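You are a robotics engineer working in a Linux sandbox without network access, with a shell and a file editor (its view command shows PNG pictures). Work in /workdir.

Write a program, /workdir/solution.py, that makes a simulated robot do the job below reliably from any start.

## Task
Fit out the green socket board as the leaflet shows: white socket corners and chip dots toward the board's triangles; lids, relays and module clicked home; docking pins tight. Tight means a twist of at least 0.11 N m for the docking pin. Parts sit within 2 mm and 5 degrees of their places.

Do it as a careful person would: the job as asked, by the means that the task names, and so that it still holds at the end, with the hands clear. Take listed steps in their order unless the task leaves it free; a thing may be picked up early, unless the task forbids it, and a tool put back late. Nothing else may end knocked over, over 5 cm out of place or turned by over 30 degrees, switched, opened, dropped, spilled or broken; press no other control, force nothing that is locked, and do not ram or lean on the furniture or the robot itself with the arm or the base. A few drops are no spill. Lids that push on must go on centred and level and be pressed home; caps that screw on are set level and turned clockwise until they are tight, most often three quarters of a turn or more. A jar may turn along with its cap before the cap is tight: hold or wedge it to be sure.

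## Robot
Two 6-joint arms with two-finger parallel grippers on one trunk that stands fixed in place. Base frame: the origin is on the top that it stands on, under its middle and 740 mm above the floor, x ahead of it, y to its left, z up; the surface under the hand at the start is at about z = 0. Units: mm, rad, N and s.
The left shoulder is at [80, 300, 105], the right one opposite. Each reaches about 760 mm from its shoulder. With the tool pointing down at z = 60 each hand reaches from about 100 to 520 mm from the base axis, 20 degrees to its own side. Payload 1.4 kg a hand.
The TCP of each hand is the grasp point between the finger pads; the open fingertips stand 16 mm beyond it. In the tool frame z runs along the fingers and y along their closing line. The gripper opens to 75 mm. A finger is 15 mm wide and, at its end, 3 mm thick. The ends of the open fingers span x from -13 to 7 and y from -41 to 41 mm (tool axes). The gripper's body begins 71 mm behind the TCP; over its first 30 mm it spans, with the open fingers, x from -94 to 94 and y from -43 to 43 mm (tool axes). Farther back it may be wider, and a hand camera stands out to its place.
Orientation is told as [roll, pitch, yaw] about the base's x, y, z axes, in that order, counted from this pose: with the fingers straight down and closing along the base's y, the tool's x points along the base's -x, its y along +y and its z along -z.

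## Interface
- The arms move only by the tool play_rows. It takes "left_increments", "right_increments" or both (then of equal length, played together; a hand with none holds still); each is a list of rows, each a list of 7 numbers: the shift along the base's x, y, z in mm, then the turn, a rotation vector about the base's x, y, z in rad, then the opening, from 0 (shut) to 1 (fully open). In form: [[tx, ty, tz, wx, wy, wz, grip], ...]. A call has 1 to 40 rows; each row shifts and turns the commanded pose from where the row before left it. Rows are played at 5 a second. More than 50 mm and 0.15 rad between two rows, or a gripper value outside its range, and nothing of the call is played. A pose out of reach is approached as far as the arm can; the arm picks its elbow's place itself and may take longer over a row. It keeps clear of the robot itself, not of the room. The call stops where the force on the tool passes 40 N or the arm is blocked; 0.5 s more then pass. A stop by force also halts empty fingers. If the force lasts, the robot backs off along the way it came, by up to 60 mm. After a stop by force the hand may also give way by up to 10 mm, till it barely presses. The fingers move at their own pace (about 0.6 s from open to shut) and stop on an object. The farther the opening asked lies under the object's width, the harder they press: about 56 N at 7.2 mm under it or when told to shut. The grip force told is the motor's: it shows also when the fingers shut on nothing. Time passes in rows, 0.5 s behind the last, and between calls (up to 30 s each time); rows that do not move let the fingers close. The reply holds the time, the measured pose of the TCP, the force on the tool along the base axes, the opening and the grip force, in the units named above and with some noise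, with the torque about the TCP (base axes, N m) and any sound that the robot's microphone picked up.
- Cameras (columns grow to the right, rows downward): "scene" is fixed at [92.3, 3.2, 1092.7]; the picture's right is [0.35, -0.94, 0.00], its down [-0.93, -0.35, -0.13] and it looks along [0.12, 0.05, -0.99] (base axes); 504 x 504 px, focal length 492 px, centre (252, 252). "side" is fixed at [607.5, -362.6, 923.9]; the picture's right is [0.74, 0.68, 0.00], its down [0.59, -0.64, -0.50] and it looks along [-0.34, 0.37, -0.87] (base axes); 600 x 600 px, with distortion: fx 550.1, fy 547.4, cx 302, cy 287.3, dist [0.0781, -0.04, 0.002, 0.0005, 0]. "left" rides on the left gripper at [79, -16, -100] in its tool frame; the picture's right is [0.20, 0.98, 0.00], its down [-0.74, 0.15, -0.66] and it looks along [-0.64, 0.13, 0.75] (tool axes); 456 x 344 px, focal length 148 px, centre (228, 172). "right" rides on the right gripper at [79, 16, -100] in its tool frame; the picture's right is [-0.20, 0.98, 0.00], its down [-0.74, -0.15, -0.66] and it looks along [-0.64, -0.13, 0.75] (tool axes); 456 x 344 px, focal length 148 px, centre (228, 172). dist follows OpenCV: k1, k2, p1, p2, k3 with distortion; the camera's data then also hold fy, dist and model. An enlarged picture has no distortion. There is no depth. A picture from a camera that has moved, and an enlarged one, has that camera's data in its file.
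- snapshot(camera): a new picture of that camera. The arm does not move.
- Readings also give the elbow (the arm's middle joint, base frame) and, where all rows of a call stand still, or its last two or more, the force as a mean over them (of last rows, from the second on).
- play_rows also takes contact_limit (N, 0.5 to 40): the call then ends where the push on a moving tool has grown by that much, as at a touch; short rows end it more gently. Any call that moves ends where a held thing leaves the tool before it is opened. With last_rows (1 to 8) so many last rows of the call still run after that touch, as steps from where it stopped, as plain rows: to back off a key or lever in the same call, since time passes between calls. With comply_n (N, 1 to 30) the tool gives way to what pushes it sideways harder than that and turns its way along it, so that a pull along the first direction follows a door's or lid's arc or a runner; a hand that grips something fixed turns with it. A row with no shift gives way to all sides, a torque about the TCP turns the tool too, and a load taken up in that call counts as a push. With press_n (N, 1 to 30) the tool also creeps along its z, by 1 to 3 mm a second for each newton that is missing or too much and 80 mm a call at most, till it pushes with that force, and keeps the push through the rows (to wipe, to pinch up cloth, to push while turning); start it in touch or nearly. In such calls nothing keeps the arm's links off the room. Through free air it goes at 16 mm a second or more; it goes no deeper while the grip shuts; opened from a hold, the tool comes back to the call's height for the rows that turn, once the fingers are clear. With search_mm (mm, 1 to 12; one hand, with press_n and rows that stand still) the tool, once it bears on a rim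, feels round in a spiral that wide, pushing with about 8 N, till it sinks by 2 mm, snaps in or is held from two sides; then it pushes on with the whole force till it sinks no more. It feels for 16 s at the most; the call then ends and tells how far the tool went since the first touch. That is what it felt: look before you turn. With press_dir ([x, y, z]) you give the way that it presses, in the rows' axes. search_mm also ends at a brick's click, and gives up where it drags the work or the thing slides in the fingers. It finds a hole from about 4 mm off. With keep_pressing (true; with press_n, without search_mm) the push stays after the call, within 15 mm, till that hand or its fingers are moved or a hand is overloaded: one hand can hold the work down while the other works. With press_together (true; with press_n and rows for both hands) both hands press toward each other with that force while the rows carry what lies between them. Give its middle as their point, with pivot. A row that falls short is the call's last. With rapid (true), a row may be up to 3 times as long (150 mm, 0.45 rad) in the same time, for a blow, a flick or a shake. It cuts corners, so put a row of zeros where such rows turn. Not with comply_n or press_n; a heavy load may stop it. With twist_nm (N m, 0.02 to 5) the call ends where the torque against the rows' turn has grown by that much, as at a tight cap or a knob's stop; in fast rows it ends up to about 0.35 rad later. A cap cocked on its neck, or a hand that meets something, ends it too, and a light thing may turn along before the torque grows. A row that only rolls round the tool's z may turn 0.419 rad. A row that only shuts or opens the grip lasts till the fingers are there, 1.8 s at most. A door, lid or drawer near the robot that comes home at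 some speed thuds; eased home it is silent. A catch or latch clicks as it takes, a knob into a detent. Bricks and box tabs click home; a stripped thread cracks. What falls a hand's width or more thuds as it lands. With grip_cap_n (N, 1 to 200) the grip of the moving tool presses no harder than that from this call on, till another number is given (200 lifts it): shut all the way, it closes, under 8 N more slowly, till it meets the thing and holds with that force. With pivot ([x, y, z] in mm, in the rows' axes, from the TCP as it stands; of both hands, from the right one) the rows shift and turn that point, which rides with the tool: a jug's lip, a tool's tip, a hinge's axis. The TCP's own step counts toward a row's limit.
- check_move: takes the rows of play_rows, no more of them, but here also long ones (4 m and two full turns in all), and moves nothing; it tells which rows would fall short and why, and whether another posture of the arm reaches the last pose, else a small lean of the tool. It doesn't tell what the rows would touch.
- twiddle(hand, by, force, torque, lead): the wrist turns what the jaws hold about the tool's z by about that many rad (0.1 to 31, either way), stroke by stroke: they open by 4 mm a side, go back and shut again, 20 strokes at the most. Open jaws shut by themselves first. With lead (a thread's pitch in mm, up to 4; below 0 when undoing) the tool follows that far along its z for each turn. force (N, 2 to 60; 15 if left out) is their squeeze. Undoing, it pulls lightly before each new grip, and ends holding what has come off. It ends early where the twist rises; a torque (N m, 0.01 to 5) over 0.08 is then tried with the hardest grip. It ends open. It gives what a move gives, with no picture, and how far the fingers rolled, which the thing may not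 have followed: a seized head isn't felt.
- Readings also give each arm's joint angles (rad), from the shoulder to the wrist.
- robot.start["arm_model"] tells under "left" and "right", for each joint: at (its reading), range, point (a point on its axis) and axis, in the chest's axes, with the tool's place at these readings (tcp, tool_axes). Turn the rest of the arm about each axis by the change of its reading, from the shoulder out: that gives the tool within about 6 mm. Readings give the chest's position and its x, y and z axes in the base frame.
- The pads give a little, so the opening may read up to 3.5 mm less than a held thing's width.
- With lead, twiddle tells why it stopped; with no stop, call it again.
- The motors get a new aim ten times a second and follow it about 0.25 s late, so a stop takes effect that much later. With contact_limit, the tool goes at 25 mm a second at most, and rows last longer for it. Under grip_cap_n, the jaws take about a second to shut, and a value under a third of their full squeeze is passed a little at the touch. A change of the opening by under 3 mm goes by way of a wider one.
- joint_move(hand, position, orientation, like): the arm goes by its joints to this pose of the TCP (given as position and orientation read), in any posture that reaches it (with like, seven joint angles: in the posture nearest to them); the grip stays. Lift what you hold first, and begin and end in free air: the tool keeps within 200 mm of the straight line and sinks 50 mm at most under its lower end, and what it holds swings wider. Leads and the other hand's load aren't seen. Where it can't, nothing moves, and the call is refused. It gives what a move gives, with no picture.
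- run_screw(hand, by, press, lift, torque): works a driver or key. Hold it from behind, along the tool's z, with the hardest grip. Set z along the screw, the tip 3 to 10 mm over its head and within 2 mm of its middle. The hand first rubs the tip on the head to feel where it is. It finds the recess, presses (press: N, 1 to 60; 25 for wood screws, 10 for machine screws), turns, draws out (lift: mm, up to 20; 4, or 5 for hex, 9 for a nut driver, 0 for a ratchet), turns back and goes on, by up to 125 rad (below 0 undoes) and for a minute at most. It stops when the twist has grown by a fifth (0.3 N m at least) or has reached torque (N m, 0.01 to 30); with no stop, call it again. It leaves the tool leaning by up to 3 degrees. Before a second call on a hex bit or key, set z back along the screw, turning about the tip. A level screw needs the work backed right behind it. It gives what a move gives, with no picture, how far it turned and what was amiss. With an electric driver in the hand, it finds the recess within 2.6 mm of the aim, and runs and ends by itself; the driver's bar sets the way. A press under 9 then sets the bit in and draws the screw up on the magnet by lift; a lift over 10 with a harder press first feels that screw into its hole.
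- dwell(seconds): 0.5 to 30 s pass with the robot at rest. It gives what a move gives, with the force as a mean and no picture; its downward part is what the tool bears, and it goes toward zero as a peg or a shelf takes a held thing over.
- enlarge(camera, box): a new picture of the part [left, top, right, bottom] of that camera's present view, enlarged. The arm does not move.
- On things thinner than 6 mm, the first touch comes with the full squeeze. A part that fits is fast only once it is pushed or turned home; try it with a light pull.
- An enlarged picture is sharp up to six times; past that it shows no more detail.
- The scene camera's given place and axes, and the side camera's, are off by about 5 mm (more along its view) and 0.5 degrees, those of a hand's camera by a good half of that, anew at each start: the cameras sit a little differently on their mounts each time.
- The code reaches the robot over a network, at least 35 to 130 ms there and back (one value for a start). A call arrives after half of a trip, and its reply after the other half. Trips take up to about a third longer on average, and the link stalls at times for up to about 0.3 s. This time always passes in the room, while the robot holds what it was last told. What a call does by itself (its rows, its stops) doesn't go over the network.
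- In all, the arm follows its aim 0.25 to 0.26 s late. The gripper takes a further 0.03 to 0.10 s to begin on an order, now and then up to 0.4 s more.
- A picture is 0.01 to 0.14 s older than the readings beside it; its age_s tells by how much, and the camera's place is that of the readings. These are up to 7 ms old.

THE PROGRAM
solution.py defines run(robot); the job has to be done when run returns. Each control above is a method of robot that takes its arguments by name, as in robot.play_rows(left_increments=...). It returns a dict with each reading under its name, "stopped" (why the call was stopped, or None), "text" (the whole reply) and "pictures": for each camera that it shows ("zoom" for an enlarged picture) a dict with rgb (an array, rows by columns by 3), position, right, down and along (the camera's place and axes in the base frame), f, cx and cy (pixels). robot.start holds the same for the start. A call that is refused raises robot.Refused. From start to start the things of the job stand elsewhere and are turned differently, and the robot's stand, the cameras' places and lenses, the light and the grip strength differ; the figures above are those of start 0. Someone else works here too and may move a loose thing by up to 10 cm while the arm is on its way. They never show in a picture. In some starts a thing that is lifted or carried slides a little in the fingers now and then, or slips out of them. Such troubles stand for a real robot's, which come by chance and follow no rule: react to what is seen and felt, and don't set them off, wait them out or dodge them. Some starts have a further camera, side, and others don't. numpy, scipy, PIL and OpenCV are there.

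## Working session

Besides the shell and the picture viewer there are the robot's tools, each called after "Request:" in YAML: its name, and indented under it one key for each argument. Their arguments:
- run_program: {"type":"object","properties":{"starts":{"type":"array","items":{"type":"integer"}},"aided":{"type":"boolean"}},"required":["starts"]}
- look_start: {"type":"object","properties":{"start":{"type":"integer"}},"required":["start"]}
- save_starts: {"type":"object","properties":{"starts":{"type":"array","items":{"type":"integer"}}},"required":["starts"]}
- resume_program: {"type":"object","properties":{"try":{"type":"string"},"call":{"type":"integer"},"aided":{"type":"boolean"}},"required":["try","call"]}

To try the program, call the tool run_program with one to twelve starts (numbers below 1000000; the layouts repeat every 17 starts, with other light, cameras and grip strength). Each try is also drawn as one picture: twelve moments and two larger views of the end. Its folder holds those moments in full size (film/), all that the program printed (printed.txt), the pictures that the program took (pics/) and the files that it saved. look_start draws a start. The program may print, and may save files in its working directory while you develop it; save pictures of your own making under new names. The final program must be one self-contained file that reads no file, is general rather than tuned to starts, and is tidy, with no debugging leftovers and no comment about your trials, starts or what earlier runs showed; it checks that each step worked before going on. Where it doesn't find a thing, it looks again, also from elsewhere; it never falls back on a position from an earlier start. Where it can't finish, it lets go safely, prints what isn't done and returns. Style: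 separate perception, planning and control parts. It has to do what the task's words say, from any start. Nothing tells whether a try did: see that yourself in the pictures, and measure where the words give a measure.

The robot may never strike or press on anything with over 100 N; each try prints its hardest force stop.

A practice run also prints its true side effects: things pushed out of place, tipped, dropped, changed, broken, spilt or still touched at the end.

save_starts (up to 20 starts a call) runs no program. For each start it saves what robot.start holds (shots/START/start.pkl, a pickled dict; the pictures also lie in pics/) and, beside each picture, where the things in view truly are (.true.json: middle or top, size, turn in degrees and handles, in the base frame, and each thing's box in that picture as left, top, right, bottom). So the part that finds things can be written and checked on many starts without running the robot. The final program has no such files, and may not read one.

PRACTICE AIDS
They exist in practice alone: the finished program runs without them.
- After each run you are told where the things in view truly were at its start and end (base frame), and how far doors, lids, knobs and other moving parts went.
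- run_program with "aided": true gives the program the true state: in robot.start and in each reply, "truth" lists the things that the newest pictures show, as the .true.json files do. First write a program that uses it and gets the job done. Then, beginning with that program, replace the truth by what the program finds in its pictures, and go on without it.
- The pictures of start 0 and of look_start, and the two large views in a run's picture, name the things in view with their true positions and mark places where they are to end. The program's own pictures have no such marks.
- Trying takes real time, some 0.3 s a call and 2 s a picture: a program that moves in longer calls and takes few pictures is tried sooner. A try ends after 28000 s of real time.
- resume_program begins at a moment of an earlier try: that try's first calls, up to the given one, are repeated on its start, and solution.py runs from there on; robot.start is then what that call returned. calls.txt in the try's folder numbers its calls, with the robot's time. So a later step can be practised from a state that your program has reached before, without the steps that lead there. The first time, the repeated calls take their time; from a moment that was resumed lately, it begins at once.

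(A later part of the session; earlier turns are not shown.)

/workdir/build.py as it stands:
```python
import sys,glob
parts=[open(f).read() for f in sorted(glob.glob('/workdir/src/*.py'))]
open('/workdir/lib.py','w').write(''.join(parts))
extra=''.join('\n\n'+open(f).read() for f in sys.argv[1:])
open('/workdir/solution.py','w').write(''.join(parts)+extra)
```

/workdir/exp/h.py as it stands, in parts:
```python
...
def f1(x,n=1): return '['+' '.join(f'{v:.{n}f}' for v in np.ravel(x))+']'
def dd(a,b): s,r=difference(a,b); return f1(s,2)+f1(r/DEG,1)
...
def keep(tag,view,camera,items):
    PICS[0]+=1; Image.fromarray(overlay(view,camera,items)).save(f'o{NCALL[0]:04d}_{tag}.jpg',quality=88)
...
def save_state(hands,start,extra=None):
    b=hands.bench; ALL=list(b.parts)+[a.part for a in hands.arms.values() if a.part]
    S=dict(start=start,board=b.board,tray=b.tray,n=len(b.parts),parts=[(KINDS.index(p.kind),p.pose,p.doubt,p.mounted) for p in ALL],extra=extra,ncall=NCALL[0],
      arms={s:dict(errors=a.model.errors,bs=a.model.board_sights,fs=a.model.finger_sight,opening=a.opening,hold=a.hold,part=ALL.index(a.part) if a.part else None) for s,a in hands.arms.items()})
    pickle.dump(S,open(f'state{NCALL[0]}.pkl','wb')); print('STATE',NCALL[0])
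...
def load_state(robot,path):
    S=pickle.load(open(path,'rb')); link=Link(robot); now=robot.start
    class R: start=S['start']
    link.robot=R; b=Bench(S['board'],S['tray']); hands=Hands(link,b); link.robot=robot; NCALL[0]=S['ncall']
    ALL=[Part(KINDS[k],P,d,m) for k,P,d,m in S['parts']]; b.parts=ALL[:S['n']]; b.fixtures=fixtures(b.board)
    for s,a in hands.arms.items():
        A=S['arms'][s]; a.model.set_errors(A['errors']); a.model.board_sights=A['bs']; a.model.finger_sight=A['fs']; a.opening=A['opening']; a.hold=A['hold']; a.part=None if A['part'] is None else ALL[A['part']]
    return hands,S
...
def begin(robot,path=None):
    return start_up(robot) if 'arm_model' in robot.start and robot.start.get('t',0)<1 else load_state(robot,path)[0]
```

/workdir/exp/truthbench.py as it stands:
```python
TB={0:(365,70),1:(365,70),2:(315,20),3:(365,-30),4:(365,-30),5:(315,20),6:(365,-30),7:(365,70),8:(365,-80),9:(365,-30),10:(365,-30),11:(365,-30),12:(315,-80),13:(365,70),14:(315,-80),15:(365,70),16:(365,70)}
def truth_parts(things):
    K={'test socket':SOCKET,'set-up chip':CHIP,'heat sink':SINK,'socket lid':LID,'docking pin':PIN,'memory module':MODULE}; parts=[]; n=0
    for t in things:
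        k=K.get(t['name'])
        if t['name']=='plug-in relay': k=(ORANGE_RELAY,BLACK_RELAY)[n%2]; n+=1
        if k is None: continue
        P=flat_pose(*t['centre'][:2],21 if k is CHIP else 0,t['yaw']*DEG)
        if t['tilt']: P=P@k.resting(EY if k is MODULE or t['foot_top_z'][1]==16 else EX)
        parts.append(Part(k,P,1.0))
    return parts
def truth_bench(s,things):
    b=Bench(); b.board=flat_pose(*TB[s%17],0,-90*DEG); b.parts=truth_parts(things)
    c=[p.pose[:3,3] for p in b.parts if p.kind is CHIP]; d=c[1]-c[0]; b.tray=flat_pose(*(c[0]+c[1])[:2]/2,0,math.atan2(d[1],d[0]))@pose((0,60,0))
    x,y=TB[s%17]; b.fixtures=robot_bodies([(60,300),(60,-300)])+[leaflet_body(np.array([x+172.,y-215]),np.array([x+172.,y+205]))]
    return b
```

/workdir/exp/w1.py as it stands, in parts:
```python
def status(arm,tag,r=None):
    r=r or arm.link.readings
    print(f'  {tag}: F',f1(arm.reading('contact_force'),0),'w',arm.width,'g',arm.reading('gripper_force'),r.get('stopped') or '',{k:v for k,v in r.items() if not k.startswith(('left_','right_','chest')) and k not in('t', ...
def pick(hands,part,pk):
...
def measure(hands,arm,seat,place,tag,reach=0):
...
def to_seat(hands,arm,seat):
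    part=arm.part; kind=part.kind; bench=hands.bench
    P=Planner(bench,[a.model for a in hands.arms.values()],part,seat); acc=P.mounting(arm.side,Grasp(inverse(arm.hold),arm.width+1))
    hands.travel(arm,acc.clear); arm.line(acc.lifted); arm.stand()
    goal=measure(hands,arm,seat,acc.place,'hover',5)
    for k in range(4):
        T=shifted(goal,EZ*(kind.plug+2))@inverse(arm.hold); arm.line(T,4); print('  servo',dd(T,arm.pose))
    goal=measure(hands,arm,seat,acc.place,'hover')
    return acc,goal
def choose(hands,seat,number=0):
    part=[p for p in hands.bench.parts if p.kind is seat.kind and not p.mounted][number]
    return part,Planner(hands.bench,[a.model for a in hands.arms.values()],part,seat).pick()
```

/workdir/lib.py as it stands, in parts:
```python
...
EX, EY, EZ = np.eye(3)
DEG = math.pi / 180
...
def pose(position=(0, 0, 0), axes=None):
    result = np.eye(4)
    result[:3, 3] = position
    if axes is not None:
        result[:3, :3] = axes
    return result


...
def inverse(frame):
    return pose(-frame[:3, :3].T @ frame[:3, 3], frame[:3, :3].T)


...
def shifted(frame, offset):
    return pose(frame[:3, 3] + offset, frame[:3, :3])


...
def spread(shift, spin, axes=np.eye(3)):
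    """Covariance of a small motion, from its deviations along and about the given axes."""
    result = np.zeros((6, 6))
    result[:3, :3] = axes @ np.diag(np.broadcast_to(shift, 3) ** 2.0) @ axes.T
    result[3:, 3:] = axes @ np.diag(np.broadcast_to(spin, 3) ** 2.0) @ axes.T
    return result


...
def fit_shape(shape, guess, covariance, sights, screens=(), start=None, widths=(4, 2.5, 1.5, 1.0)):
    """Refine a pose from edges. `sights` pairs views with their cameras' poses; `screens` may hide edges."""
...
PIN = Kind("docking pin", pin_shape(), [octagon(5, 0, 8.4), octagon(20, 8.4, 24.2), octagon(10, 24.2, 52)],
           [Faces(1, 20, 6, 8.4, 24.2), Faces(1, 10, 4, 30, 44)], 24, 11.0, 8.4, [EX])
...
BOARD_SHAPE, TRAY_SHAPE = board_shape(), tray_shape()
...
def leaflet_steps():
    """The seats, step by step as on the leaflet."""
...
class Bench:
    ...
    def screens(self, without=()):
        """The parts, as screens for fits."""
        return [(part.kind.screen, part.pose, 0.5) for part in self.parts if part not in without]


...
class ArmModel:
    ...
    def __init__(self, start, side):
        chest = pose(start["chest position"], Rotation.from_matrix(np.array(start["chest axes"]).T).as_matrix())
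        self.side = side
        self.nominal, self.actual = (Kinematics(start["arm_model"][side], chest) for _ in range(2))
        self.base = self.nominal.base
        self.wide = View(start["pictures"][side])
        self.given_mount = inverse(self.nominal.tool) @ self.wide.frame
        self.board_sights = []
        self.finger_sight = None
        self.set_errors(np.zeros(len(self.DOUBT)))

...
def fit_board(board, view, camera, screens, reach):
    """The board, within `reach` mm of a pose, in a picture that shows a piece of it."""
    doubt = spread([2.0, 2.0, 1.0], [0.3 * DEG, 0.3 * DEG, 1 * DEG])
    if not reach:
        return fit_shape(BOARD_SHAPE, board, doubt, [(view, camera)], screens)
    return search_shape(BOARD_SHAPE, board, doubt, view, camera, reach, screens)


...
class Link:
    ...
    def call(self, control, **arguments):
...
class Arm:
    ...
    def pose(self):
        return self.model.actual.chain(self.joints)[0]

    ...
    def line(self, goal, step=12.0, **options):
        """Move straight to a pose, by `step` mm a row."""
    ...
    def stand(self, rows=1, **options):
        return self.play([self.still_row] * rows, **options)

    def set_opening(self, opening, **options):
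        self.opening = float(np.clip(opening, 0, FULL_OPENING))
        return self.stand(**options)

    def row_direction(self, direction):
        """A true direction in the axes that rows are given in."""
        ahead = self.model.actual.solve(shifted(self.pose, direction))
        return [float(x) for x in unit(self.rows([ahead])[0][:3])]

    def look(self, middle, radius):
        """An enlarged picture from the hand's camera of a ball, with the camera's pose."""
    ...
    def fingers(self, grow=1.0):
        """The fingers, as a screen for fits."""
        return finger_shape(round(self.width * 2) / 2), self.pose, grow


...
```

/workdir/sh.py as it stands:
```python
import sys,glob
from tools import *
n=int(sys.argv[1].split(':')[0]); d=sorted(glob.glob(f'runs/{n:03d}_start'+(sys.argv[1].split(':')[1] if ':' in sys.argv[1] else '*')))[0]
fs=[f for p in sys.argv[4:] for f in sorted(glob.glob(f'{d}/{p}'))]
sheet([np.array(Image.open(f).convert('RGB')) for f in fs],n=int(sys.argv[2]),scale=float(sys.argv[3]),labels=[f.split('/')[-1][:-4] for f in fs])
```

View /tmp/s.png

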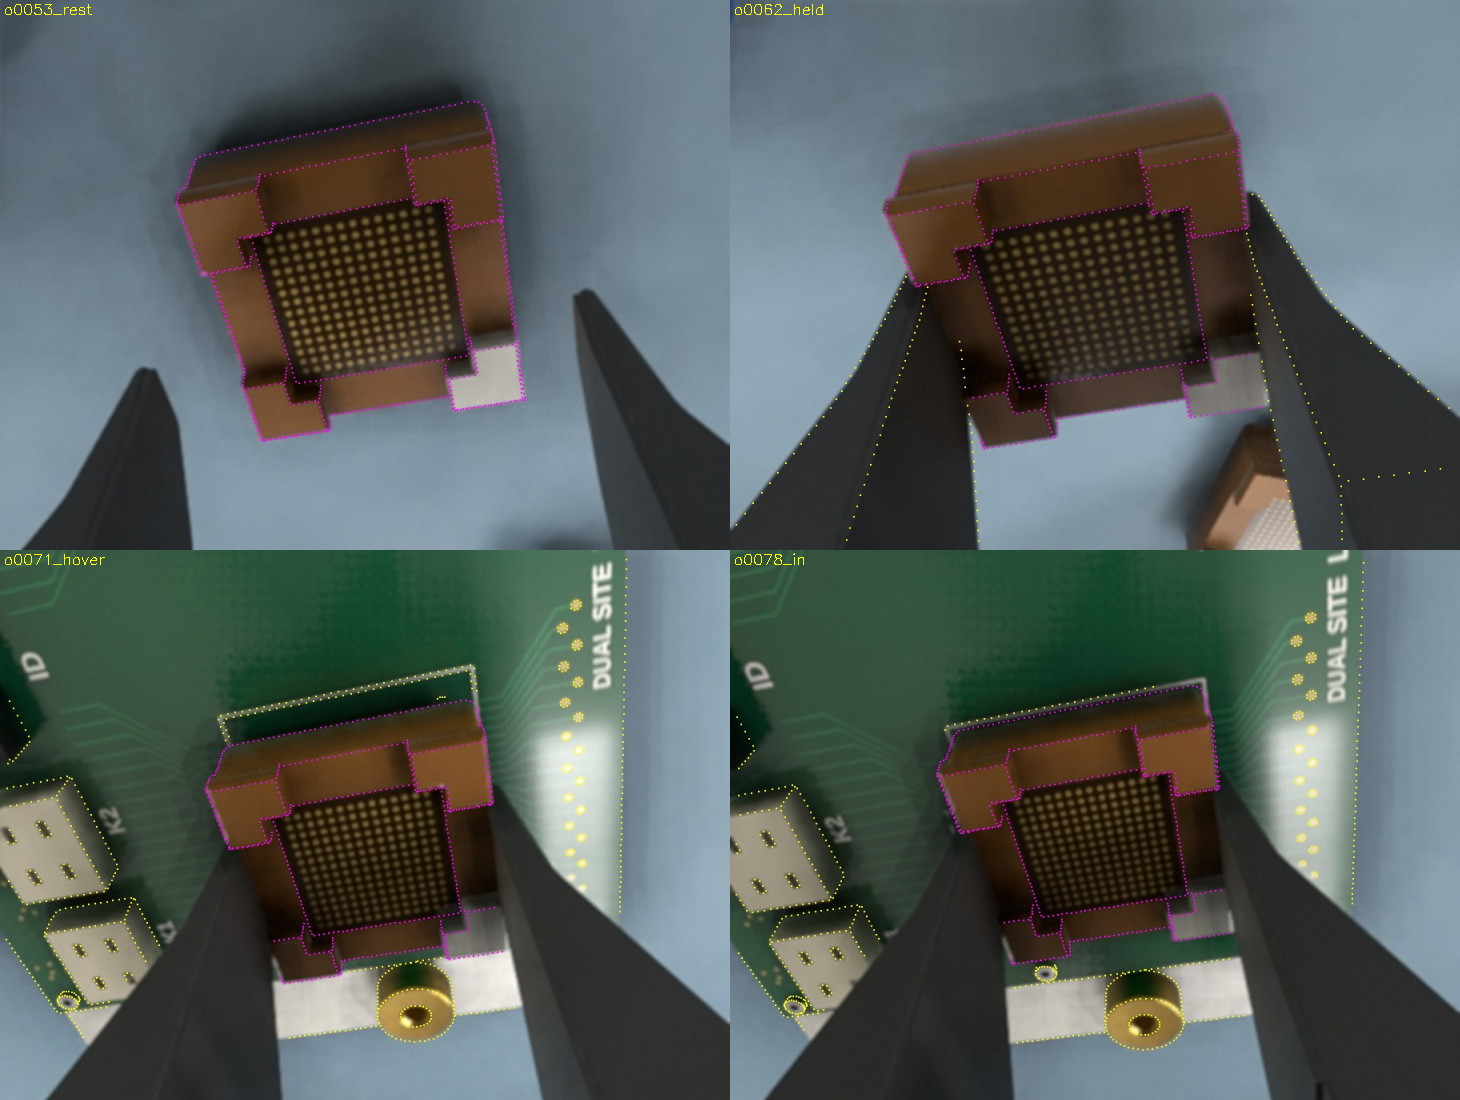

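```bash
cd /workdir && python3 - <<'EOF'
p='/workdir/exp/w1.py'; s=open(p).read()
s=s.replace("not k.startswith(('left_','right_','chest'))","not k.startswith(('left_','right_','chest')) and 'joints allow' not in k")
s=s.replace("""    for k in range(4):
        T=shifted(goal,EZ*(kind.plug+2))@inverse(arm.hold); arm.line(T,4); print('  servo',dd(T,arm.pose))
""","""    for k in range(2):
        T=shifted(goal,EZ*(kind.plug+2))@inverse(arm.hold); arm.line(T,4)
""")
s+='''
def insert(hands,arm,seat,acc,goal):
    kind=arm.part.kind; T=goal@inverse(arm.hold)
    arm.line(shifted(T,EZ*(kind.plug-1)),2); status(arm,'mouth '+dd(T,arm.pose))
    arm.line(shifted(T,EZ*-.5),2); status(arm,'down '+dd(T,arm.pose))
    if (arm.pose-T)[2,3]>kind.plug-2.5:
        r=arm.stand(2,press_n=20 if seat.clicks else 8,search_mm=3,press_dir=arm.row_direction(-EZ)); status(arm,'search '+dd(T,arm.pose))
    elif seat.clicks:
        r=arm.stand(6,press_n=20,press_dir=arm.row_direction(-EZ)); status(arm,'press '+dd(T,arm.pose))
    measure(hands,arm,seat,acc.place,'in')
def release(hands,arm,seat,acc):
    part=arm.part; kind=part.kind; bench=hands.bench; before=arm.pose
    arm.set_opening(acc.opening); status(arm,'open '+dd(before,arm.pose)); arm.part=None
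    arm.line(shifted(arm.pose,acc.clear[:3,3]-acc.tool[:3,3])); arm.stand()
    part.pose=acc.place; part.mounted=True; part.doubt=0; bench.parts.append(part)
    view,cam=arm.look(part.middle,kind.radius+22); scr=[arm.fingers()]
    b=fit_board(bench.board,view,cam,scr+bench.screens(),0); g=b.pose@inverse(bench.board)@acc.place
    s2=scr+[(BOARD_SHAPE,b.pose,-.5)]+[(s,b.pose@inverse(bench.board)@p,-.5) for s,p,_ in bench.screens([part])]
    f=fit_shape(kind.shape,g,spread([1,1,2],2*DEG),[(view,cam)],s2); keep('check',view,cam,[(kind.shape,f.pose,s2),(BOARD_SHAPE,b.pose,scr+bench.screens())])
    print('  check %.2f %.2f'%(f.support,b.support),dd(g,f.pose))
'''
open(p,'w').write(s)
EOF
cat > exp/e4.py <<'EOF'
def run(robot):
    hands=begin(robot,'/workdir/runs/010_start3/state50.pkl'); steps=leaflet_steps(); start=load_state(robot,'/workdir/runs/010_start3/state50.pkl')[1]['start']
    for seat in [steps[k][0] for k in (1,2,3,4,5,6)]:
        part,pk=choose(hands,seat); arm=pick(hands,part,pk); acc,goal=to_seat(hands,arm,seat)
        save_state(hands,start); insert(hands,arm,seat,acc,goal); release(hands,arm,seat,acc)
    save_state(hands,start)
EOF
python3 build.py exp/h.py exp/w1.py exp/e4.py
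```

```text
(no output)
```

Request:
resume_program:
  try: "010_start3"
  call: 50

```text
start 3: the program ran to its end; ended at 255 s after 165 calls; force stops 0; side effects: none; picture: runs/011_start3/film.png
truly, at the start (base frame, mm): test socket middle [215.0, 147.0, 8.0], turned -22.0 degrees; set-up chip middle [306.0, -225.0, 23.0], turned 180.0 degrees; heat sink middle [421.0, 165.0, 14.0], turned 13.0 degrees; test socket middle [100.0, 159.0, 8.0], turned -138.0 degrees; set-up chip middle [306.0, -297.0, 23.0], turned -90.0 degrees; heat sink middle [470.0, 239.0, 14.0], turned -176.0 degrees; socket lid middle [256.0, 324.0, 9.0], turned 87.0 degrees; docking pin middle [212.0, 20.0, 26.0], turned 20.0 degrees; socket lid middle [303.0, 197.0, 9.0], turned -13.0 degrees; docking pin middle [232.0, -284.0, 26.0], turned 135.0 degrees; plug-in relay middle [395.0, -450.0, 16.0], turned 170.0 degrees; plug-in relay middle [481.0, 174.0, 16.0], turned -52.0 degrees; plug-in relay middle [444.0, -383.0, 16.0], turned 79.0 degrees; plug-in relay middle [479.0, -2.0, 16.0], turned -49.0 degrees; memory module middle [339.0, -399.0, 6.0], turned -60.0 degrees; relay and chip board middle [366.0, -261.0, 11.0], turned -90.0 degrees
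truly, at the end (base frame, mm): test socket middle [343.0, 12.0, 26.0], turned -90.0 degrees; set-up chip middle [343.0, 12.0, 31.0], turned -90.0 degrees; heat sink middle [343.0, 12.0, 47.0], turned 90.0 degrees; test socket middle [100.0, 159.0, 8.0], turned -138.0 degrees; set-up chip middle [306.0, -297.0, 23.0], turned -90.0 degrees; heat sink middle [470.0, 239.0, 14.0], turned -176.0 degrees; socket lid middle [343.0, 12.0, 33.0], turned 90.0 degrees; docking pin middle [212.0, 20.0, 26.0], turned 20.0 degrees; socket lid middle [303.0, 197.0, 9.0], turned -13.0 degrees; docking pin middle [232.0, -284.0, 26.0], turned 135.0 degrees; plug-in relay middle [413.0, 38.0, 35.0], turned -90.0 degrees; plug-in relay middle [413.0, 5.0, 35.0], turned -90.0 degrees; plug-in relay middle [444.0, -383.0, 16.0], turned 79.0 degrees; plug-in relay middle [479.0, -2.0, 16.0], turned -49.0 degrees; memory module middle [339.0, -399.0, 6.0], turned -60.0 degrees; socket board middle [365.0, -30.0, 14.0], turned -90.0 degrees
35][0.0 -0.2 -0.2]
  settled [0.31 0.09 -0.52][-0.0 0.1 -0.0]
  shut: F [2 -1 0] w 15.3 g 55.1  
  moved by shutting [-1.11 0.09 0.28][-0.0 -0.2 -0.0]
  up: F [-3 2 -4] w 15.3 g 55.5  
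  held 0.75 [0.40 -0.34 -0.33][0.9 -0.3 0.5] sq [0.00 -0.36 -0.00][0.8 0.0 0.5]
  hover held 0.75 [-0.37 0.13 0.48][-0.3 -0.0 -0.5] board 0.77 [0.24 0.58 1.10][0.2 -0.0 0.1] OFF [-0.19 -0.07 8.22][-0.4 0.2 0.7]
  hover held 0.73 [0.02 0.17 -0.03][-0.5 0.0 0.1] board 0.77 [-0.05 0.70 1.19][0.3 -0.1 0.0] OFF [-0.64 -0.35 9.04][0.2 0.4 0.0]
STATE 177
  mouth [0.37 0.45 8.51][0.4 0.3 0.0]: F [0 0 0] w 15.3 g 55.1  
  down [-1.51 0.31 4.22][0.2 -0.0 -0.0]: F [4 3 10] w 15.3 g 55.2  
  press [-1.92 0.38 -3.01][0.5 -0.4 -0.1]: F [1 0 20] w 15.3 g 54.8  {'heard': 'snap'}
  in held 0.79 [-0.05 0.09 0.03][0.1 -0.1 -0.1] board 0.72 [-1.50 1.30 -2.33][-0.2 0.1 0.0] OFF [-0.37 0.09 0.54][1.1 -0.7 0.0]
  open [0.30 -0.30 2.37][0.3 -0.2 0.2]: F [0 0 0] w 29.3 g 0.0  
  check 0.70 0.80 [-0.00 0.31 0.46][1.0 -0.5 -0.3]
black relay left clear err [-0.60 1.08 0.38][-0.2 -0.2 0.2]
  rest 0.63 [-0.14 2.16 1.72][-0.2 0.2 0.4]
  lifted [-0.41 -0.29 -0.52][-0.1 0.2 -0.1]
  at [0.34 0.01 1.48][-0.1 0.2 0.0]
  settled [0.25 0.44 -0.57][-0.1 -0.2 0.0]
  shut: F [-1 -0 0] w 15.3 g 55.2  
  moved by shutting [0.10 0.10 0.39][0.1 -0.1 0.0]
  up: F [-1 1 -2] w 15.3 g 55.3  
  held 0.82 [0.08 0.62 0.18][-0.7 -0.0 -0.1] sq [0.00 -0.09 -0.00][-0.5 -0.0 -0.0]
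  hover held 0.77 [0.06 -0.21 -0.04][0.1 0.1 -0.2] board 0.85 [0.48 0.76 0.52][-0.1 0.0 0.0] OFF [-2.00 -0.13 9.15][0.3 0.4 0.1]
  hover held 0.86 [0.06 -0.03 -0.08][0.1 -0.0 0.0] board 0.84 [1.17 0.94 0.32][0.0 -0.0 0.1] OFF [-0.28 0.03 9.05][-0.1 -0.0 -0.0]
STATE 207
  mouth [-0.88 -0.87 7.63][-0.2 0.1 -0.2]: F [4 -4 2] w 15.3 g 54.8  
  down [-0.86 0.07 5.45][0.1 -0.0 0.1]: F [-3 3 7] w 15.3 g 54.8  
  search [-1.82 0.07 0.78][-0.1 -0.4 0.1]: F [6 -5 6] w 15.3 g 55.1 stopped in row 2 (left hand): it sank and bears again, or is held from two sides; the commanded pose is now the measured one {'the left tool went since the first touch': [-0.1, 0.8, -6.1], 'heard': 'snap', 'stopped in row 2 (left hand)': 'it sank and bears again, or is held from two sides; the commanded pose is now the measured one'}
  in held 0.77 [-0.58 0.11 0.46][0.1 -0.4 -0.1] board 0.80 [-0.26 0.57 0.19][0.1 0.1 0.0] OFF [-0.06 -0.24 0.53][-0.5 -0.5 0.3]
  open [-0.19 -0.07 -1.28][0.0 0.1 -0.1]: F [2 -1 1] w 29.0 g 0.0  
  check 0.69 0.82 [-0.25 -0.35 1.04][-1.6 -0.2 -0.6]
STATE 215
```

```bash
cd /workdir && ls runs | tail -3 && head -c 7000 runs/011_start3/printed.txt | grep -v "lifted\|  at \|settled\|moved by\|  up:"
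```

```text
009_start3
010_start3
011_start3
socket right clear err [0.21 -0.69 0.27][0.0 0.0 0.0]
  rest 0.68 [-0.59 0.35 1.72][0.1 0.2 -0.1]
  shut: F [1 5 4] w 47.1 g 54.4  
  held 0.65 [-0.38 -1.11 0.18][0.4 -0.1 0.1] sq [-0.00 -0.27 -0.00][0.3 0.0 -0.1]
  hover held 0.67 [0.35 0.07 0.55][-0.1 -2.3 -0.0] board 0.73 [-1.57 0.93 0.97][0.0 0.0 0.2] OFF [1.45 -1.62 9.64][2.2 0.3 -0.4]
  hover held 0.67 [0.09 0.19 -0.13][-0.2 0.1 -0.2] board 0.77 [-0.76 -0.87 0.50][-0.1 0.1 -0.0] OFF [-0.28 1.92 9.33][0.0 0.1 0.3]
STATE 66
  mouth [0.07 -0.20 5.66][-0.2 0.1 -0.1]: F [2 3 0] w 47.1 g 55.4  
  down [-0.13 0.39 1.46][-0.2 -0.0 -0.1]: F [4 4 5] w 47.1 g 54.9  
  in held 0.62 [0.83 0.10 -0.99][0.2 0.3 0.2] board 0.74 [-0.69 -0.09 0.96][-0.0 -0.0 0.0] OFF [-0.29 -1.24 2.01][-0.5 -0.1 -0.4]
  open [-0.29 -0.40 -0.19][-0.1 0.1 -0.0]: F [1 3 2] w 61.1 g 0.1  
  check 0.65 0.79 [-0.08 -1.09 1.72][-1.1 -0.1 -0.4]
chip right clear err [-0.11 -0.15 -0.37][0.2 0.2 0.0]
  rest 0.63 [-2.37 -0.27 2.10][-0.2 0.3 0.1]
  shut: F [2 0 2] w 29.2 g 55.4  
  held 0.77 [0.76 0.23 0.11][0.5 -0.5 0.7] sq [0.00 0.05 -0.00][0.5 0.0 0.5]
  hover held 0.51 [0.62 0.14 -0.84][-0.3 0.4 -0.3] board 0.74 [-0.08 -0.14 0.73][0.0 0.0 -0.0] OFF [-0.76 -1.05 7.51][-0.3 0.7 0.4]
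  hover held 0.54 [0.39 0.10 -0.67][0.6 0.7 0.0] board 0.72 [-0.93 0.72 0.90][0.1 -0.0 0.0] OFF [-0.10 -1.80 6.63][-0.8 -0.4 -0.2]
STATE 91
  mouth [-0.53 -1.72 4.14][-0.6 -0.4 -0.2]: F [2 2 1] w 29.2 g 54.7  
  down [0.55 -2.63 2.52][-0.4 -0.1 -0.2]: F [-6 -6 4] w 29.2 g 54.9  
  search [-0.12 -1.70 1.52][-1.3 -0.1 -0.5]: F [1 0 13] w 29.0 g 55.4  {'the right tool went since the first touch': [0.0, 0.3, -0.4]}
  in held 0.59 [-0.12 -0.11 -0.25][0.3 -1.4 0.0] board 0.73 [-1.04 0.92 -0.63][0.1 0.2 -0.0] OFF [0.14 -2.14 3.25][0.0 -0.6 -0.5]
  open [-0.01 2.40 -2.22][0.1 -0.0 -0.0]: F [-3 -4 5] w 43.0 g 0.1  
  check 0.56 0.69 [0.20 -1.53 2.97][0.2 -1.8 -1.0]
lid left clear err [-0.41 0.44 0.60][-0.2 -0.1 0.1]
  rest 0.73 [0.07 1.21 1.34][0.1 -0.2 0.0]
  shut: F [-0 -0 -0] w 54.0 g 55.1  
  held 0.79 [0.28 0.04 0.11][-0.4 0.1 0.2] sq [0.00 -0.12 -0.00][-0.0 -0.0 -0.1]
  hover held 0.77 [0.38 -0.10 -0.49][0.1 0.2 0.1] board 0.85 [0.74 0.80 -0.21][0.1 0.0 0.1] OFF [-1.57 -0.65 15.46][-0.1 0.3 -0.1]
  hover held 0.77 [0.22 -0.03 -0.20][0.0 0.2 0.0] board 0.85 [0.52 0.54 0.18][0.1 -0.0 -0.0] OFF [0.33 0.58 11.42][0.4 -0.0 0.3]
STATE 119
  mouth [0.02 1.25 7.93][-0.1 0.1 -0.0]: F [-4 5 -2] w 54.0 g 54.4  
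  down [-0.62 -0.40 1.81][-0.0 0.2 -0.1]: F [-0 0 1] w 54.0 g 54.6  
  press [-1.59 -0.52 -1.65][-0.2 -0.1 -0.3]: F [0 0 19] w 54.0 g 54.6  {'heard': 'snap'}
  in held 0.75 [-0.26 0.07 0.24][-0.1 -0.1 -0.0] board 0.85 [-0.88 -0.21 -2.32][0.2 0.2 -0.2] OFF [0.13 0.19 0.66][-0.2 -0.4 0.0]
  open [0.58 -0.15 2.56][-0.2 -0.2 0.1]: F [-0 0 -1] w 68.0 g 0.0  
  check 0.71 0.86 [-0.09 0.10 0.98][-0.1 -0.4 -0.2]
heat sink left clear err [0.54 0.43 1.81][-0.1 -0.1 0.4]
  rest 0.74 [-0.43 0.62 0.67][0.2 0.1 0.3]
  shut: F [3 -0 1] w 30.8 g 54.8  
  held 0.74 [0.05 -0.56 -0.34][0.1 -0.0 0.1] sq [-0.00 -0.18 -0.00][-0.1 -0.0 0.1]
  hover held 0.68 [-0.02 -0.01 -0.01][0.0 -0.0 -0.0] board 0.87 [-0.65 -0.44 0.43][-0.0 0.2 -0.1] OFF [-0.93 0.78 11.36][0.6 -0.2 0.2]
  hover held 0.68 [-0.09 -0.01 0.06][0.0 -0.1 0.0] board 0.87 [0.86 0.55 0.82][-0.0 0.1 0.1] OFF [-0.95 -0.95 10.22][-0.1 0.1 -0.2]
STATE 148
  mouth [-0.51 0.21 7.88][-0.1 0.3 0.2]: F [1 -1 0] w 30.8 g 54.7  
  down [-0.27 0.15 0.56][-0.1 0.2 0.1]: F [0 0 1] w 30.8 g 55.1  
  in held 0.68 [0.01 -0.10 0.01][0.2 -0.0 0.1] board 0.86 [0.57 0.83 0.43][-0.0 0.2 0.1] OFF [-0.07 -0.26 0.93][-0.3 0.0 0.0]
  open [0.10 0.34 -1.22][0.2 -0.2 -0.0]: F [1 -2 0] w 44.9 g 0.0  
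  check 0.77 0.86 [-0.14 -0.04 0.75][-0.0 0.0 0.1]
orange relay right clear err [-1.58 -1.05 1.34][-0.1 0.3 -0.5]
  rest 0.61 [-1.59 1.25 1.67][0.1 0.2 0.6]
  shut: F [2 -1 0] w 15.3 g 55.1  
  held 0.75 [0.40 -0.34 -0.33][0.9 -0.3 0.5] sq [0.00 -0.36 -0.00][0.8 0.0 0.5]
  hover held 0.75 [-0.37 0.13 0.48][-0.3 -0.0 -0.5] board 0.77 [0.24 0.58 1.10][0.2 -0.0 0.1] OFF [-0.19 -0.07 8.22][-0.4 0.2 0.7]
  hover held 0.73 [0.02 0.17 -0.03][-0.5 0.0 0.1] board 0.77 [-0.05 0.70 1.19][0.3 -0.1 0.0] OFF [-0.64 -0.35 9.04][0.2 0.4 0.0]
STATE 177
  mouth [0.37 0.45 8.51][0.4 0.3 0.0]: F [0 0 0] w 15.3 g 55.1  
  down [-1.51 0.31 4.22][0.2 -0.0 -0.0]: F [4 3 10] w 15.3 g 55.2  
  press [-1.92 0.38 -3.01][0.5 -0.4 -0.1]: F [1 0 20] w 15.3 g 54.8  {'heard': 'snap'}
  in held 0.79 [-0.05 0.09 0.03][0.1 -0.1 -0.1] board 0.72 [-1.50 1.30 -2.33][-0.2 0.1 0.0] OFF [-0.37 0.09 0.54][1.1 -0.7 0.0]
  open [0.30 -0.30 2.37][0.3 -0.2 0.2]: F [0 0 0] w 29.3 g 0.0  
  check 0.70 0.80 [-0.00 0.31 0.46][1.0 -0.5 -0.3]
black relay left clear err [-0.60 1.08 0.38][-0.2 -0.2 0.2]
  rest 0.63 [-0.14 2.16 1.72][-0.2 0.2 0.4]
  shut: F [-1 -0 0] w 15.3 g 55.2  
  held 0.82 [0.08 0.62 0.18][-0.7 -0.0 -0.1] sq [0.00 -0.09 -0.00][-0.5 -0.0 -0.0]
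  hover held 0.77 [0.06 -0.21 -0.04][0.1 0.1 -0.2] board 0.85 [0.48 0.76 0.52][-0.1 0.0 0.0] OFF [-2.00 -0.13 9.15][0.3 0.4 0.1]
  hover held 0.86 [0.06 -0.03 -0.08][0.1 -0.0 0.0] board 0.84 [1.17 0.94 0.32][0.0 -0.0 0.1] OFF [-0.28 0.03 9.05][-0.1 -0.0 -0.0]
STATE 207
  mouth [-0.88 -0.87 7.63][-0.2 0.1 -0.2]: F [4 -4 2] w 15.3 g 54.8  
  down [-0.86 0.07 5.45][0.1 -0.0 0.1]: F [-3 3 7] w 15.3 g 54.8  
  search [-1.82 0.07 0.78][-0.1 -0.4 0.1]: F [6 -5 6] w 15.3 g 55.1 stopped in row 2 (left hand): it sank and bears again, or is held from two sides; the commanded pose is now the measured one {'the left tool went since the first touch': [-0.1, 0.8, -6.1], 'heard': 'snap', 'stopped in row 2 (left hand)': 'it sank and bears again, or is held from two sides; the commanded pose is now the measured one'}
  in held 0.77 [-0.58 0.11 0.46][0.1 -0.4 -0.1] 
```

```bash
cd /workdir && ./py sh.py 11 3 0.62 'o*_in.jpg' 'o*_check.jpg'
```

```text
(no output)
```

View /tmp/s.png

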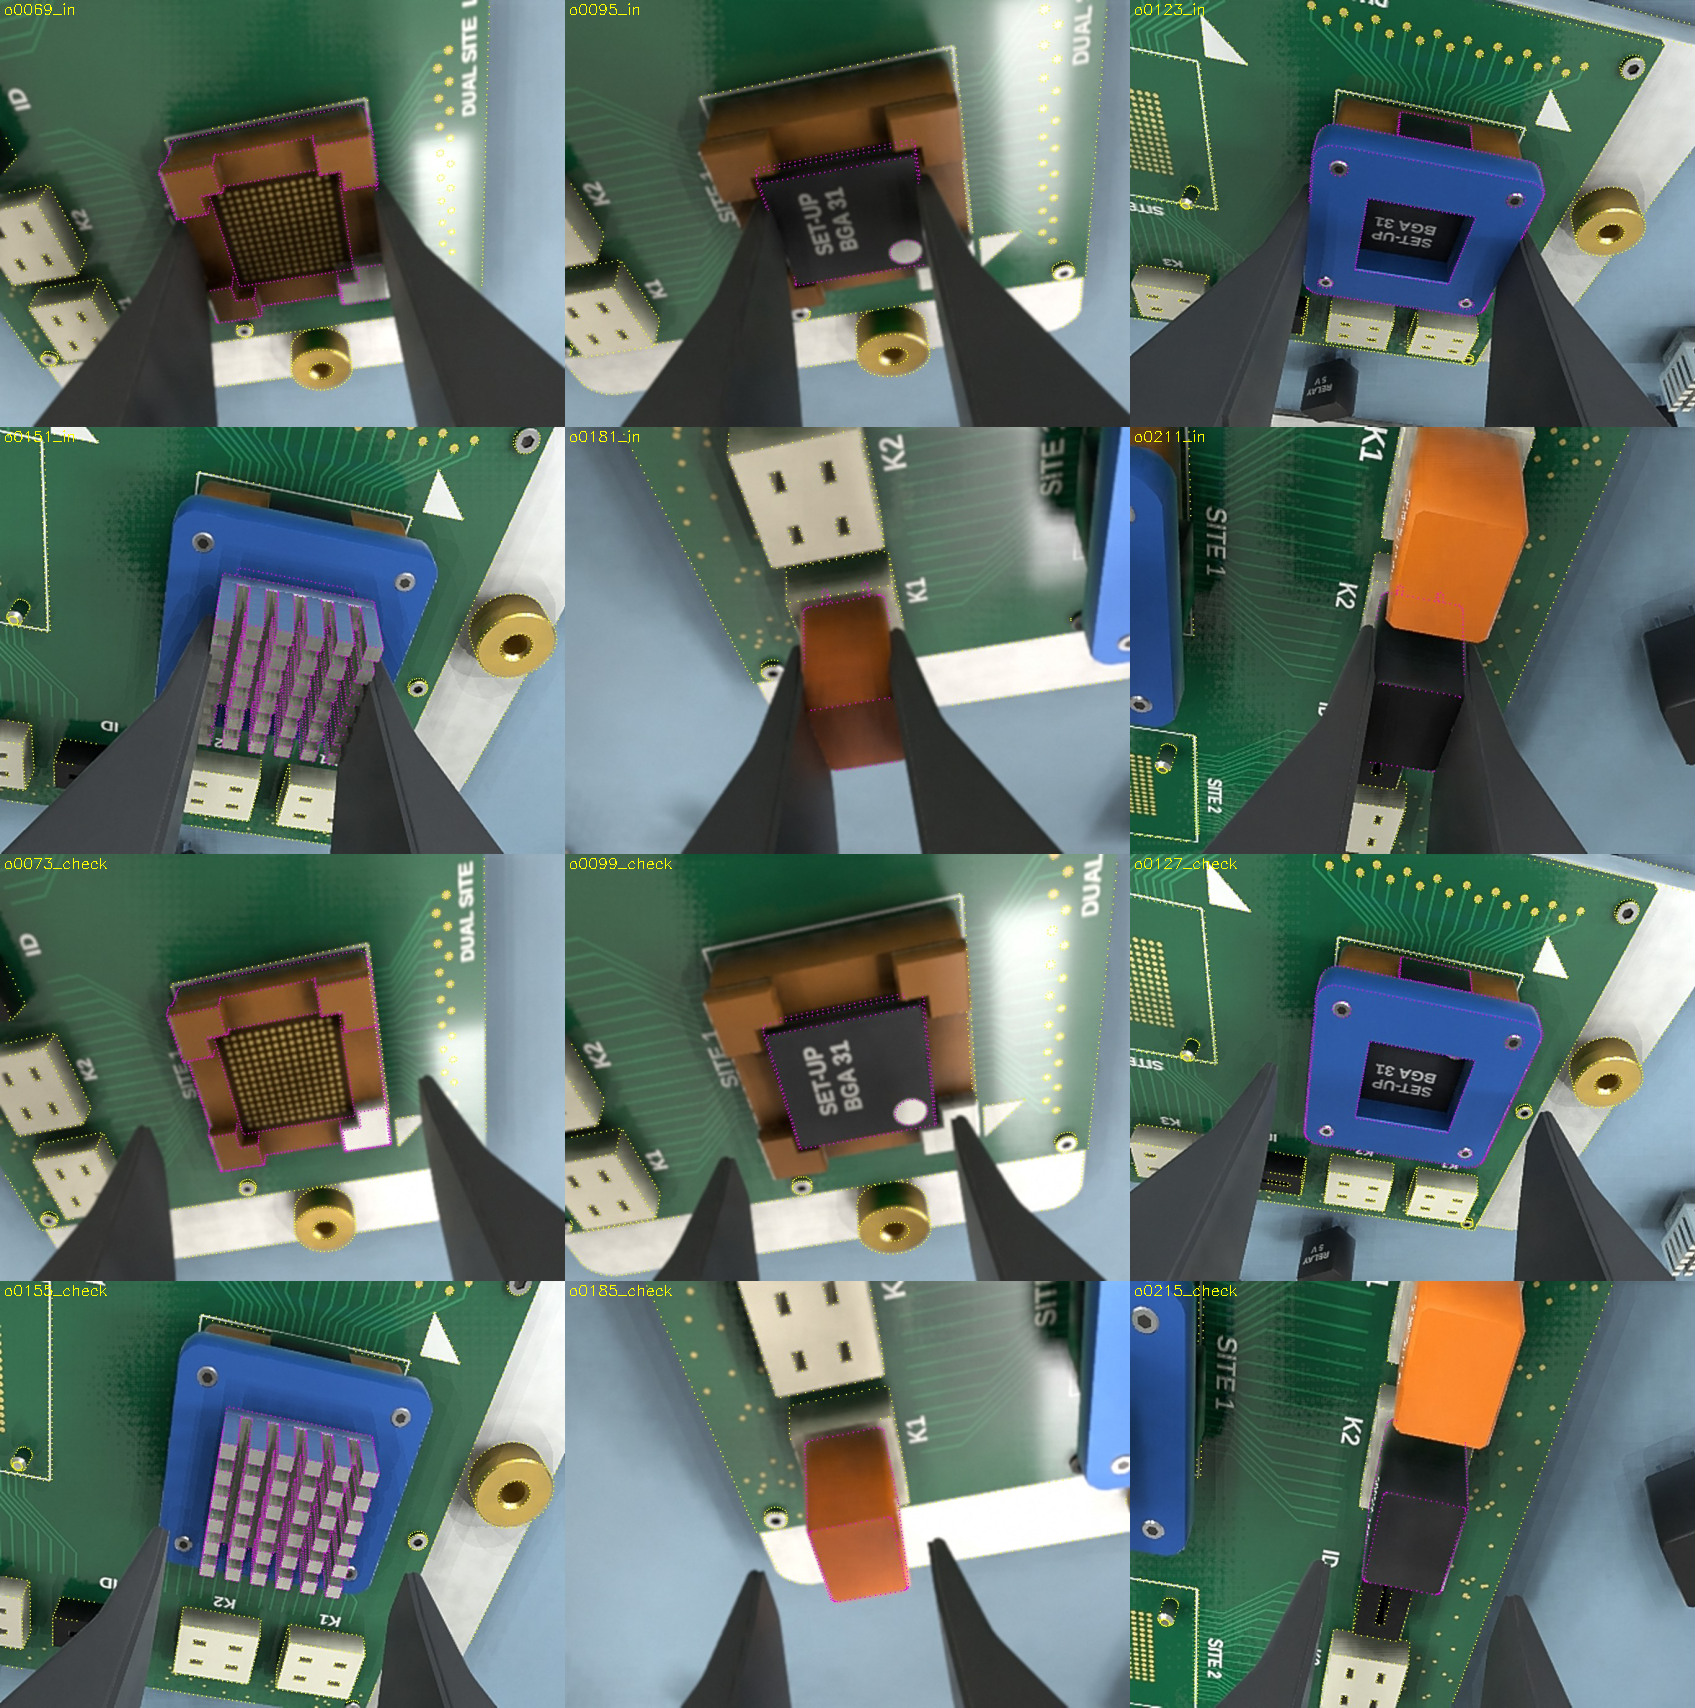

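```bash
cd /workdir
cat > exp/e5.py <<'EOF'
def run(robot):
    path='/workdir/runs/011_start3/state215.pkl'; hands,S=load_state(robot,path); steps=leaflet_steps()
    seat=steps[0][1]; part,pk=choose(hands,seat,1); arm=pick(hands,part,pk); print('hold',f1(arm.hold[:3,3]),f1(arm.hold[:3,2],3)); acc,goal=to_seat(hands,arm,seat)
    save_state(hands,S['start']); T=goal@inverse(arm.hold)
    for z in (7,5,3,1):
        arm.line(shifted(T,EZ*z),2); status(arm,f'z{z} '+dd(T,arm.pose))
    measure(hands,arm,seat,acc.place,'in')
    save_state(hands,S['start'])
    for k in range(3):
        r=arm.link.call('twiddle',hand=arm.side,by=14,force=25,torque=0.16,lead=0.8); print(r['t'],r['text'][r['text'].find('chest axes')+60:][:900]); status(arm,'tw '+dd(T,arm.pose))
        v,c=arm.look(goal[:3,3]+EZ*20,45); keep('tw',v,c,[(PIN.shape,goal,[])])
        if r['stopped']: break
EOF
python3 build.py exp/h.py exp/w1.py exp/e5.py
```

```text
(no output)
```

Request:
resume_program:
  try: "011_start3"
  call: 215

```text
start 3: the program ran to its end; ended at 314 s after 26 calls; force stops 0; side effects: lb pin1 is still touched; picture: runs/012_start3/film.png
truly, at the start (base frame, mm): test socket middle [215.0, 147.0, 8.0], turned -22.0 degrees; set-up chip middle [306.0, -225.0, 23.0], turned 180.0 degrees; heat sink middle [421.0, 165.0, 14.0], turned 13.0 degrees; test socket middle [100.0, 159.0, 8.0], turned -138.0 degrees; set-up chip middle [306.0, -297.0, 23.0], turned -90.0 degrees; heat sink middle [470.0, 239.0, 14.0], turned -176.0 degrees; socket lid middle [256.0, 324.0, 9.0], turned 87.0 degrees; docking pin middle [212.0, 20.0, 26.0], turned 20.0 degrees; socket lid middle [303.0, 197.0, 9.0], turned -13.0 degrees; docking pin middle [232.0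, -284.0, 26.0], turned 135.0 degrees; plug-in relay middle [395.0, -450.0, 16.0], turned 170.0 degrees; plug-in relay middle [481.0, 174.0, 16.0], turned -52.0 degrees; plug-in relay middle [444.0, -383.0, 16.0], turned 79.0 degrees; plug-in relay middle [479.0, -2.0, 16.0], turned -49.0 degrees; memory module middle [339.0, -399.0, 6.0], turned -60.0 degrees; relay and chip board middle [366.0, -261.0, 11.0], turned -90.0 degrees
truly, at the end (base frame, mm): set-up chip middle [343.0, 12.0, 31.0], turned -89.0 degrees; heat sink middle [343.0, 12.0, 47.0], turned 90.0 degrees; test socket middle [100.0, 159.0, 8.0], turned -138.0 degrees; set-up chip middle [306.0, -297.0, 23.0], turned -90.0 degrees; heat sink middle [470.0, 239.0, 14.0], turned -176.0 degrees; socket lid middle [343.0, 12.0, 33.0], turned 90.0 degrees; docking pin middle [212.0, 20.0, 26.0], turned 20.0 degrees; socket lid middle [303.0, 197.0, 9.0], turned -13.0 degrees; docking pin middle [343.0, -133.0, 48.0], turned 66.0 degrees; plug-in relay middle [411.0, 35.0, 34.0], turned -86.0 degrees; plug-in relay middle [413.0, 5.0, 35.0], turned -90.0 degrees; plug-in relay middle [444.0, -383.0, 16.0], turned 79.0 degrees; plug-in relay middle [479.0, -2.0, 16.0], turned -49.0 degrees; memory module middle [339.0, -399.0, 6.0], turned -60.0 degrees; socket board middle [365.0, -30.0, 14.0], turned -90.0 degrees; relay and chip board middle [366.0, -261.0, 11.0], turned -90.0 degrees
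docking pin right clear err [0.20 0.30 0.07][0.2 0.1 0.0]
  rest 0.49 [-0.69 -0.48 -1.14][-0.2 0.1 -2.9]
  lifted [0.09 0.32 0.31][-0.3 -0.1 -0.1]
  at [-0.11 -0.17 0.43][-0.2 -0.1 -0.1]
  settled [-0.11 -0.17 0.43][-0.2 -0.1 -0.1]
  shut: F [1 -0 0] w 18.3 g 55.1  
  moved by shutting [-0.10 0.20 0.10][0.0 0.1 -0.0]
  up: F [-0 -1 -2] w 18.3 g 54.4  
  held 0.58 [0.18 -0.21 -0.02][-0.3 1.3 0.0] sq [-0.00 -0.11 -0.00][-0.5 0.0 0.0]
hold [-0.0 -0.1 27.5] [-0.023 -0.009 -1.000]
  hover held 0.69 [-0.08 -0.13 0.86][0.0 1.0 0.1] board 0.64 [-0.60 -0.59 0.15][-0.1 0.1 0.1] OFF [0.18 -0.28 10.17][-0.5 -0.7 -0.2]
  hover held 0.70 [-0.01 -0.03 -0.05][0.0 -0.0 0.1] board 0.65 [-0.74 -0.94 0.46][-0.1 0.2 -0.1] OFF [0.43 0.38 9.29][-0.2 0.0 0.0]
STATE 234
  z7 [-0.18 -0.12 8.33][0.2 0.1 0.0]: F [3 2 -0] w 18.3 g 54.7  
  z5 [-0.10 0.86 5.58][0.6 -0.0 0.1]: F [0 0 1] w 18.3 g 55.2  
  z3 [-0.38 1.15 3.62][0.3 -0.0 0.2]: F [-1 -0 3] w 18.3 g 55.6  
  z1 [0.03 0.96 3.25][0.1 -0.0 0.2]: F [-1 -0 8] w 18.3 g 55.3  
  in held 0.71 [0.85 0.24 -0.10][-0.6 2.4 0.3] board 0.66 [-0.28 -1.53 -0.45][-0.3 0.1 0.1] OFF [-0.20 0.76 4.22][-2.1 -0.6 -0.2]
STATE 239
314.2 0]]
fingers rolled: 3.368
strokes: 5
stopped: the arm has no room for the strokes
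  tw [-0.79 -4.20 1.96][2.5 -4.8 141.6]: F [3 1 1] w 18.2 g 20.9 the arm has no room for the strokes {'fingers rolled': 3.368, 'strokes': 5}
```

```bash
cd /workdir && ./py sh.py 12 3 0.6 'o*.jpg'; tail -5 runs/012_start3/calls.txt; ls runs/012_start3 runs/012_start3/film
```

```text
237 283.9 s play_rows
238 284.9 s play_rows
239 285.0 s enlarge
240 314.2 s twiddle
241 314.3 s enlarge
runs/012_start3:
calls.txt
film
film.png
o0219_rest.jpg
o0227_held.jpg
o0231_hover.jpg
o0234_hover.jpg
o0239_in.jpg
o0241_tw.jpg
pics
printed.txt
solution.py
state234.pkl
state239.pkl

runs/012_start3/film:
00_56s.png
01_67s.png
02_84s.png
03_95s.png
04_124s.png
05_138s.png
06_163s.png
07_181s.png
08_215s.png
09_241s.png
10_284s.png
11_314s.png
```

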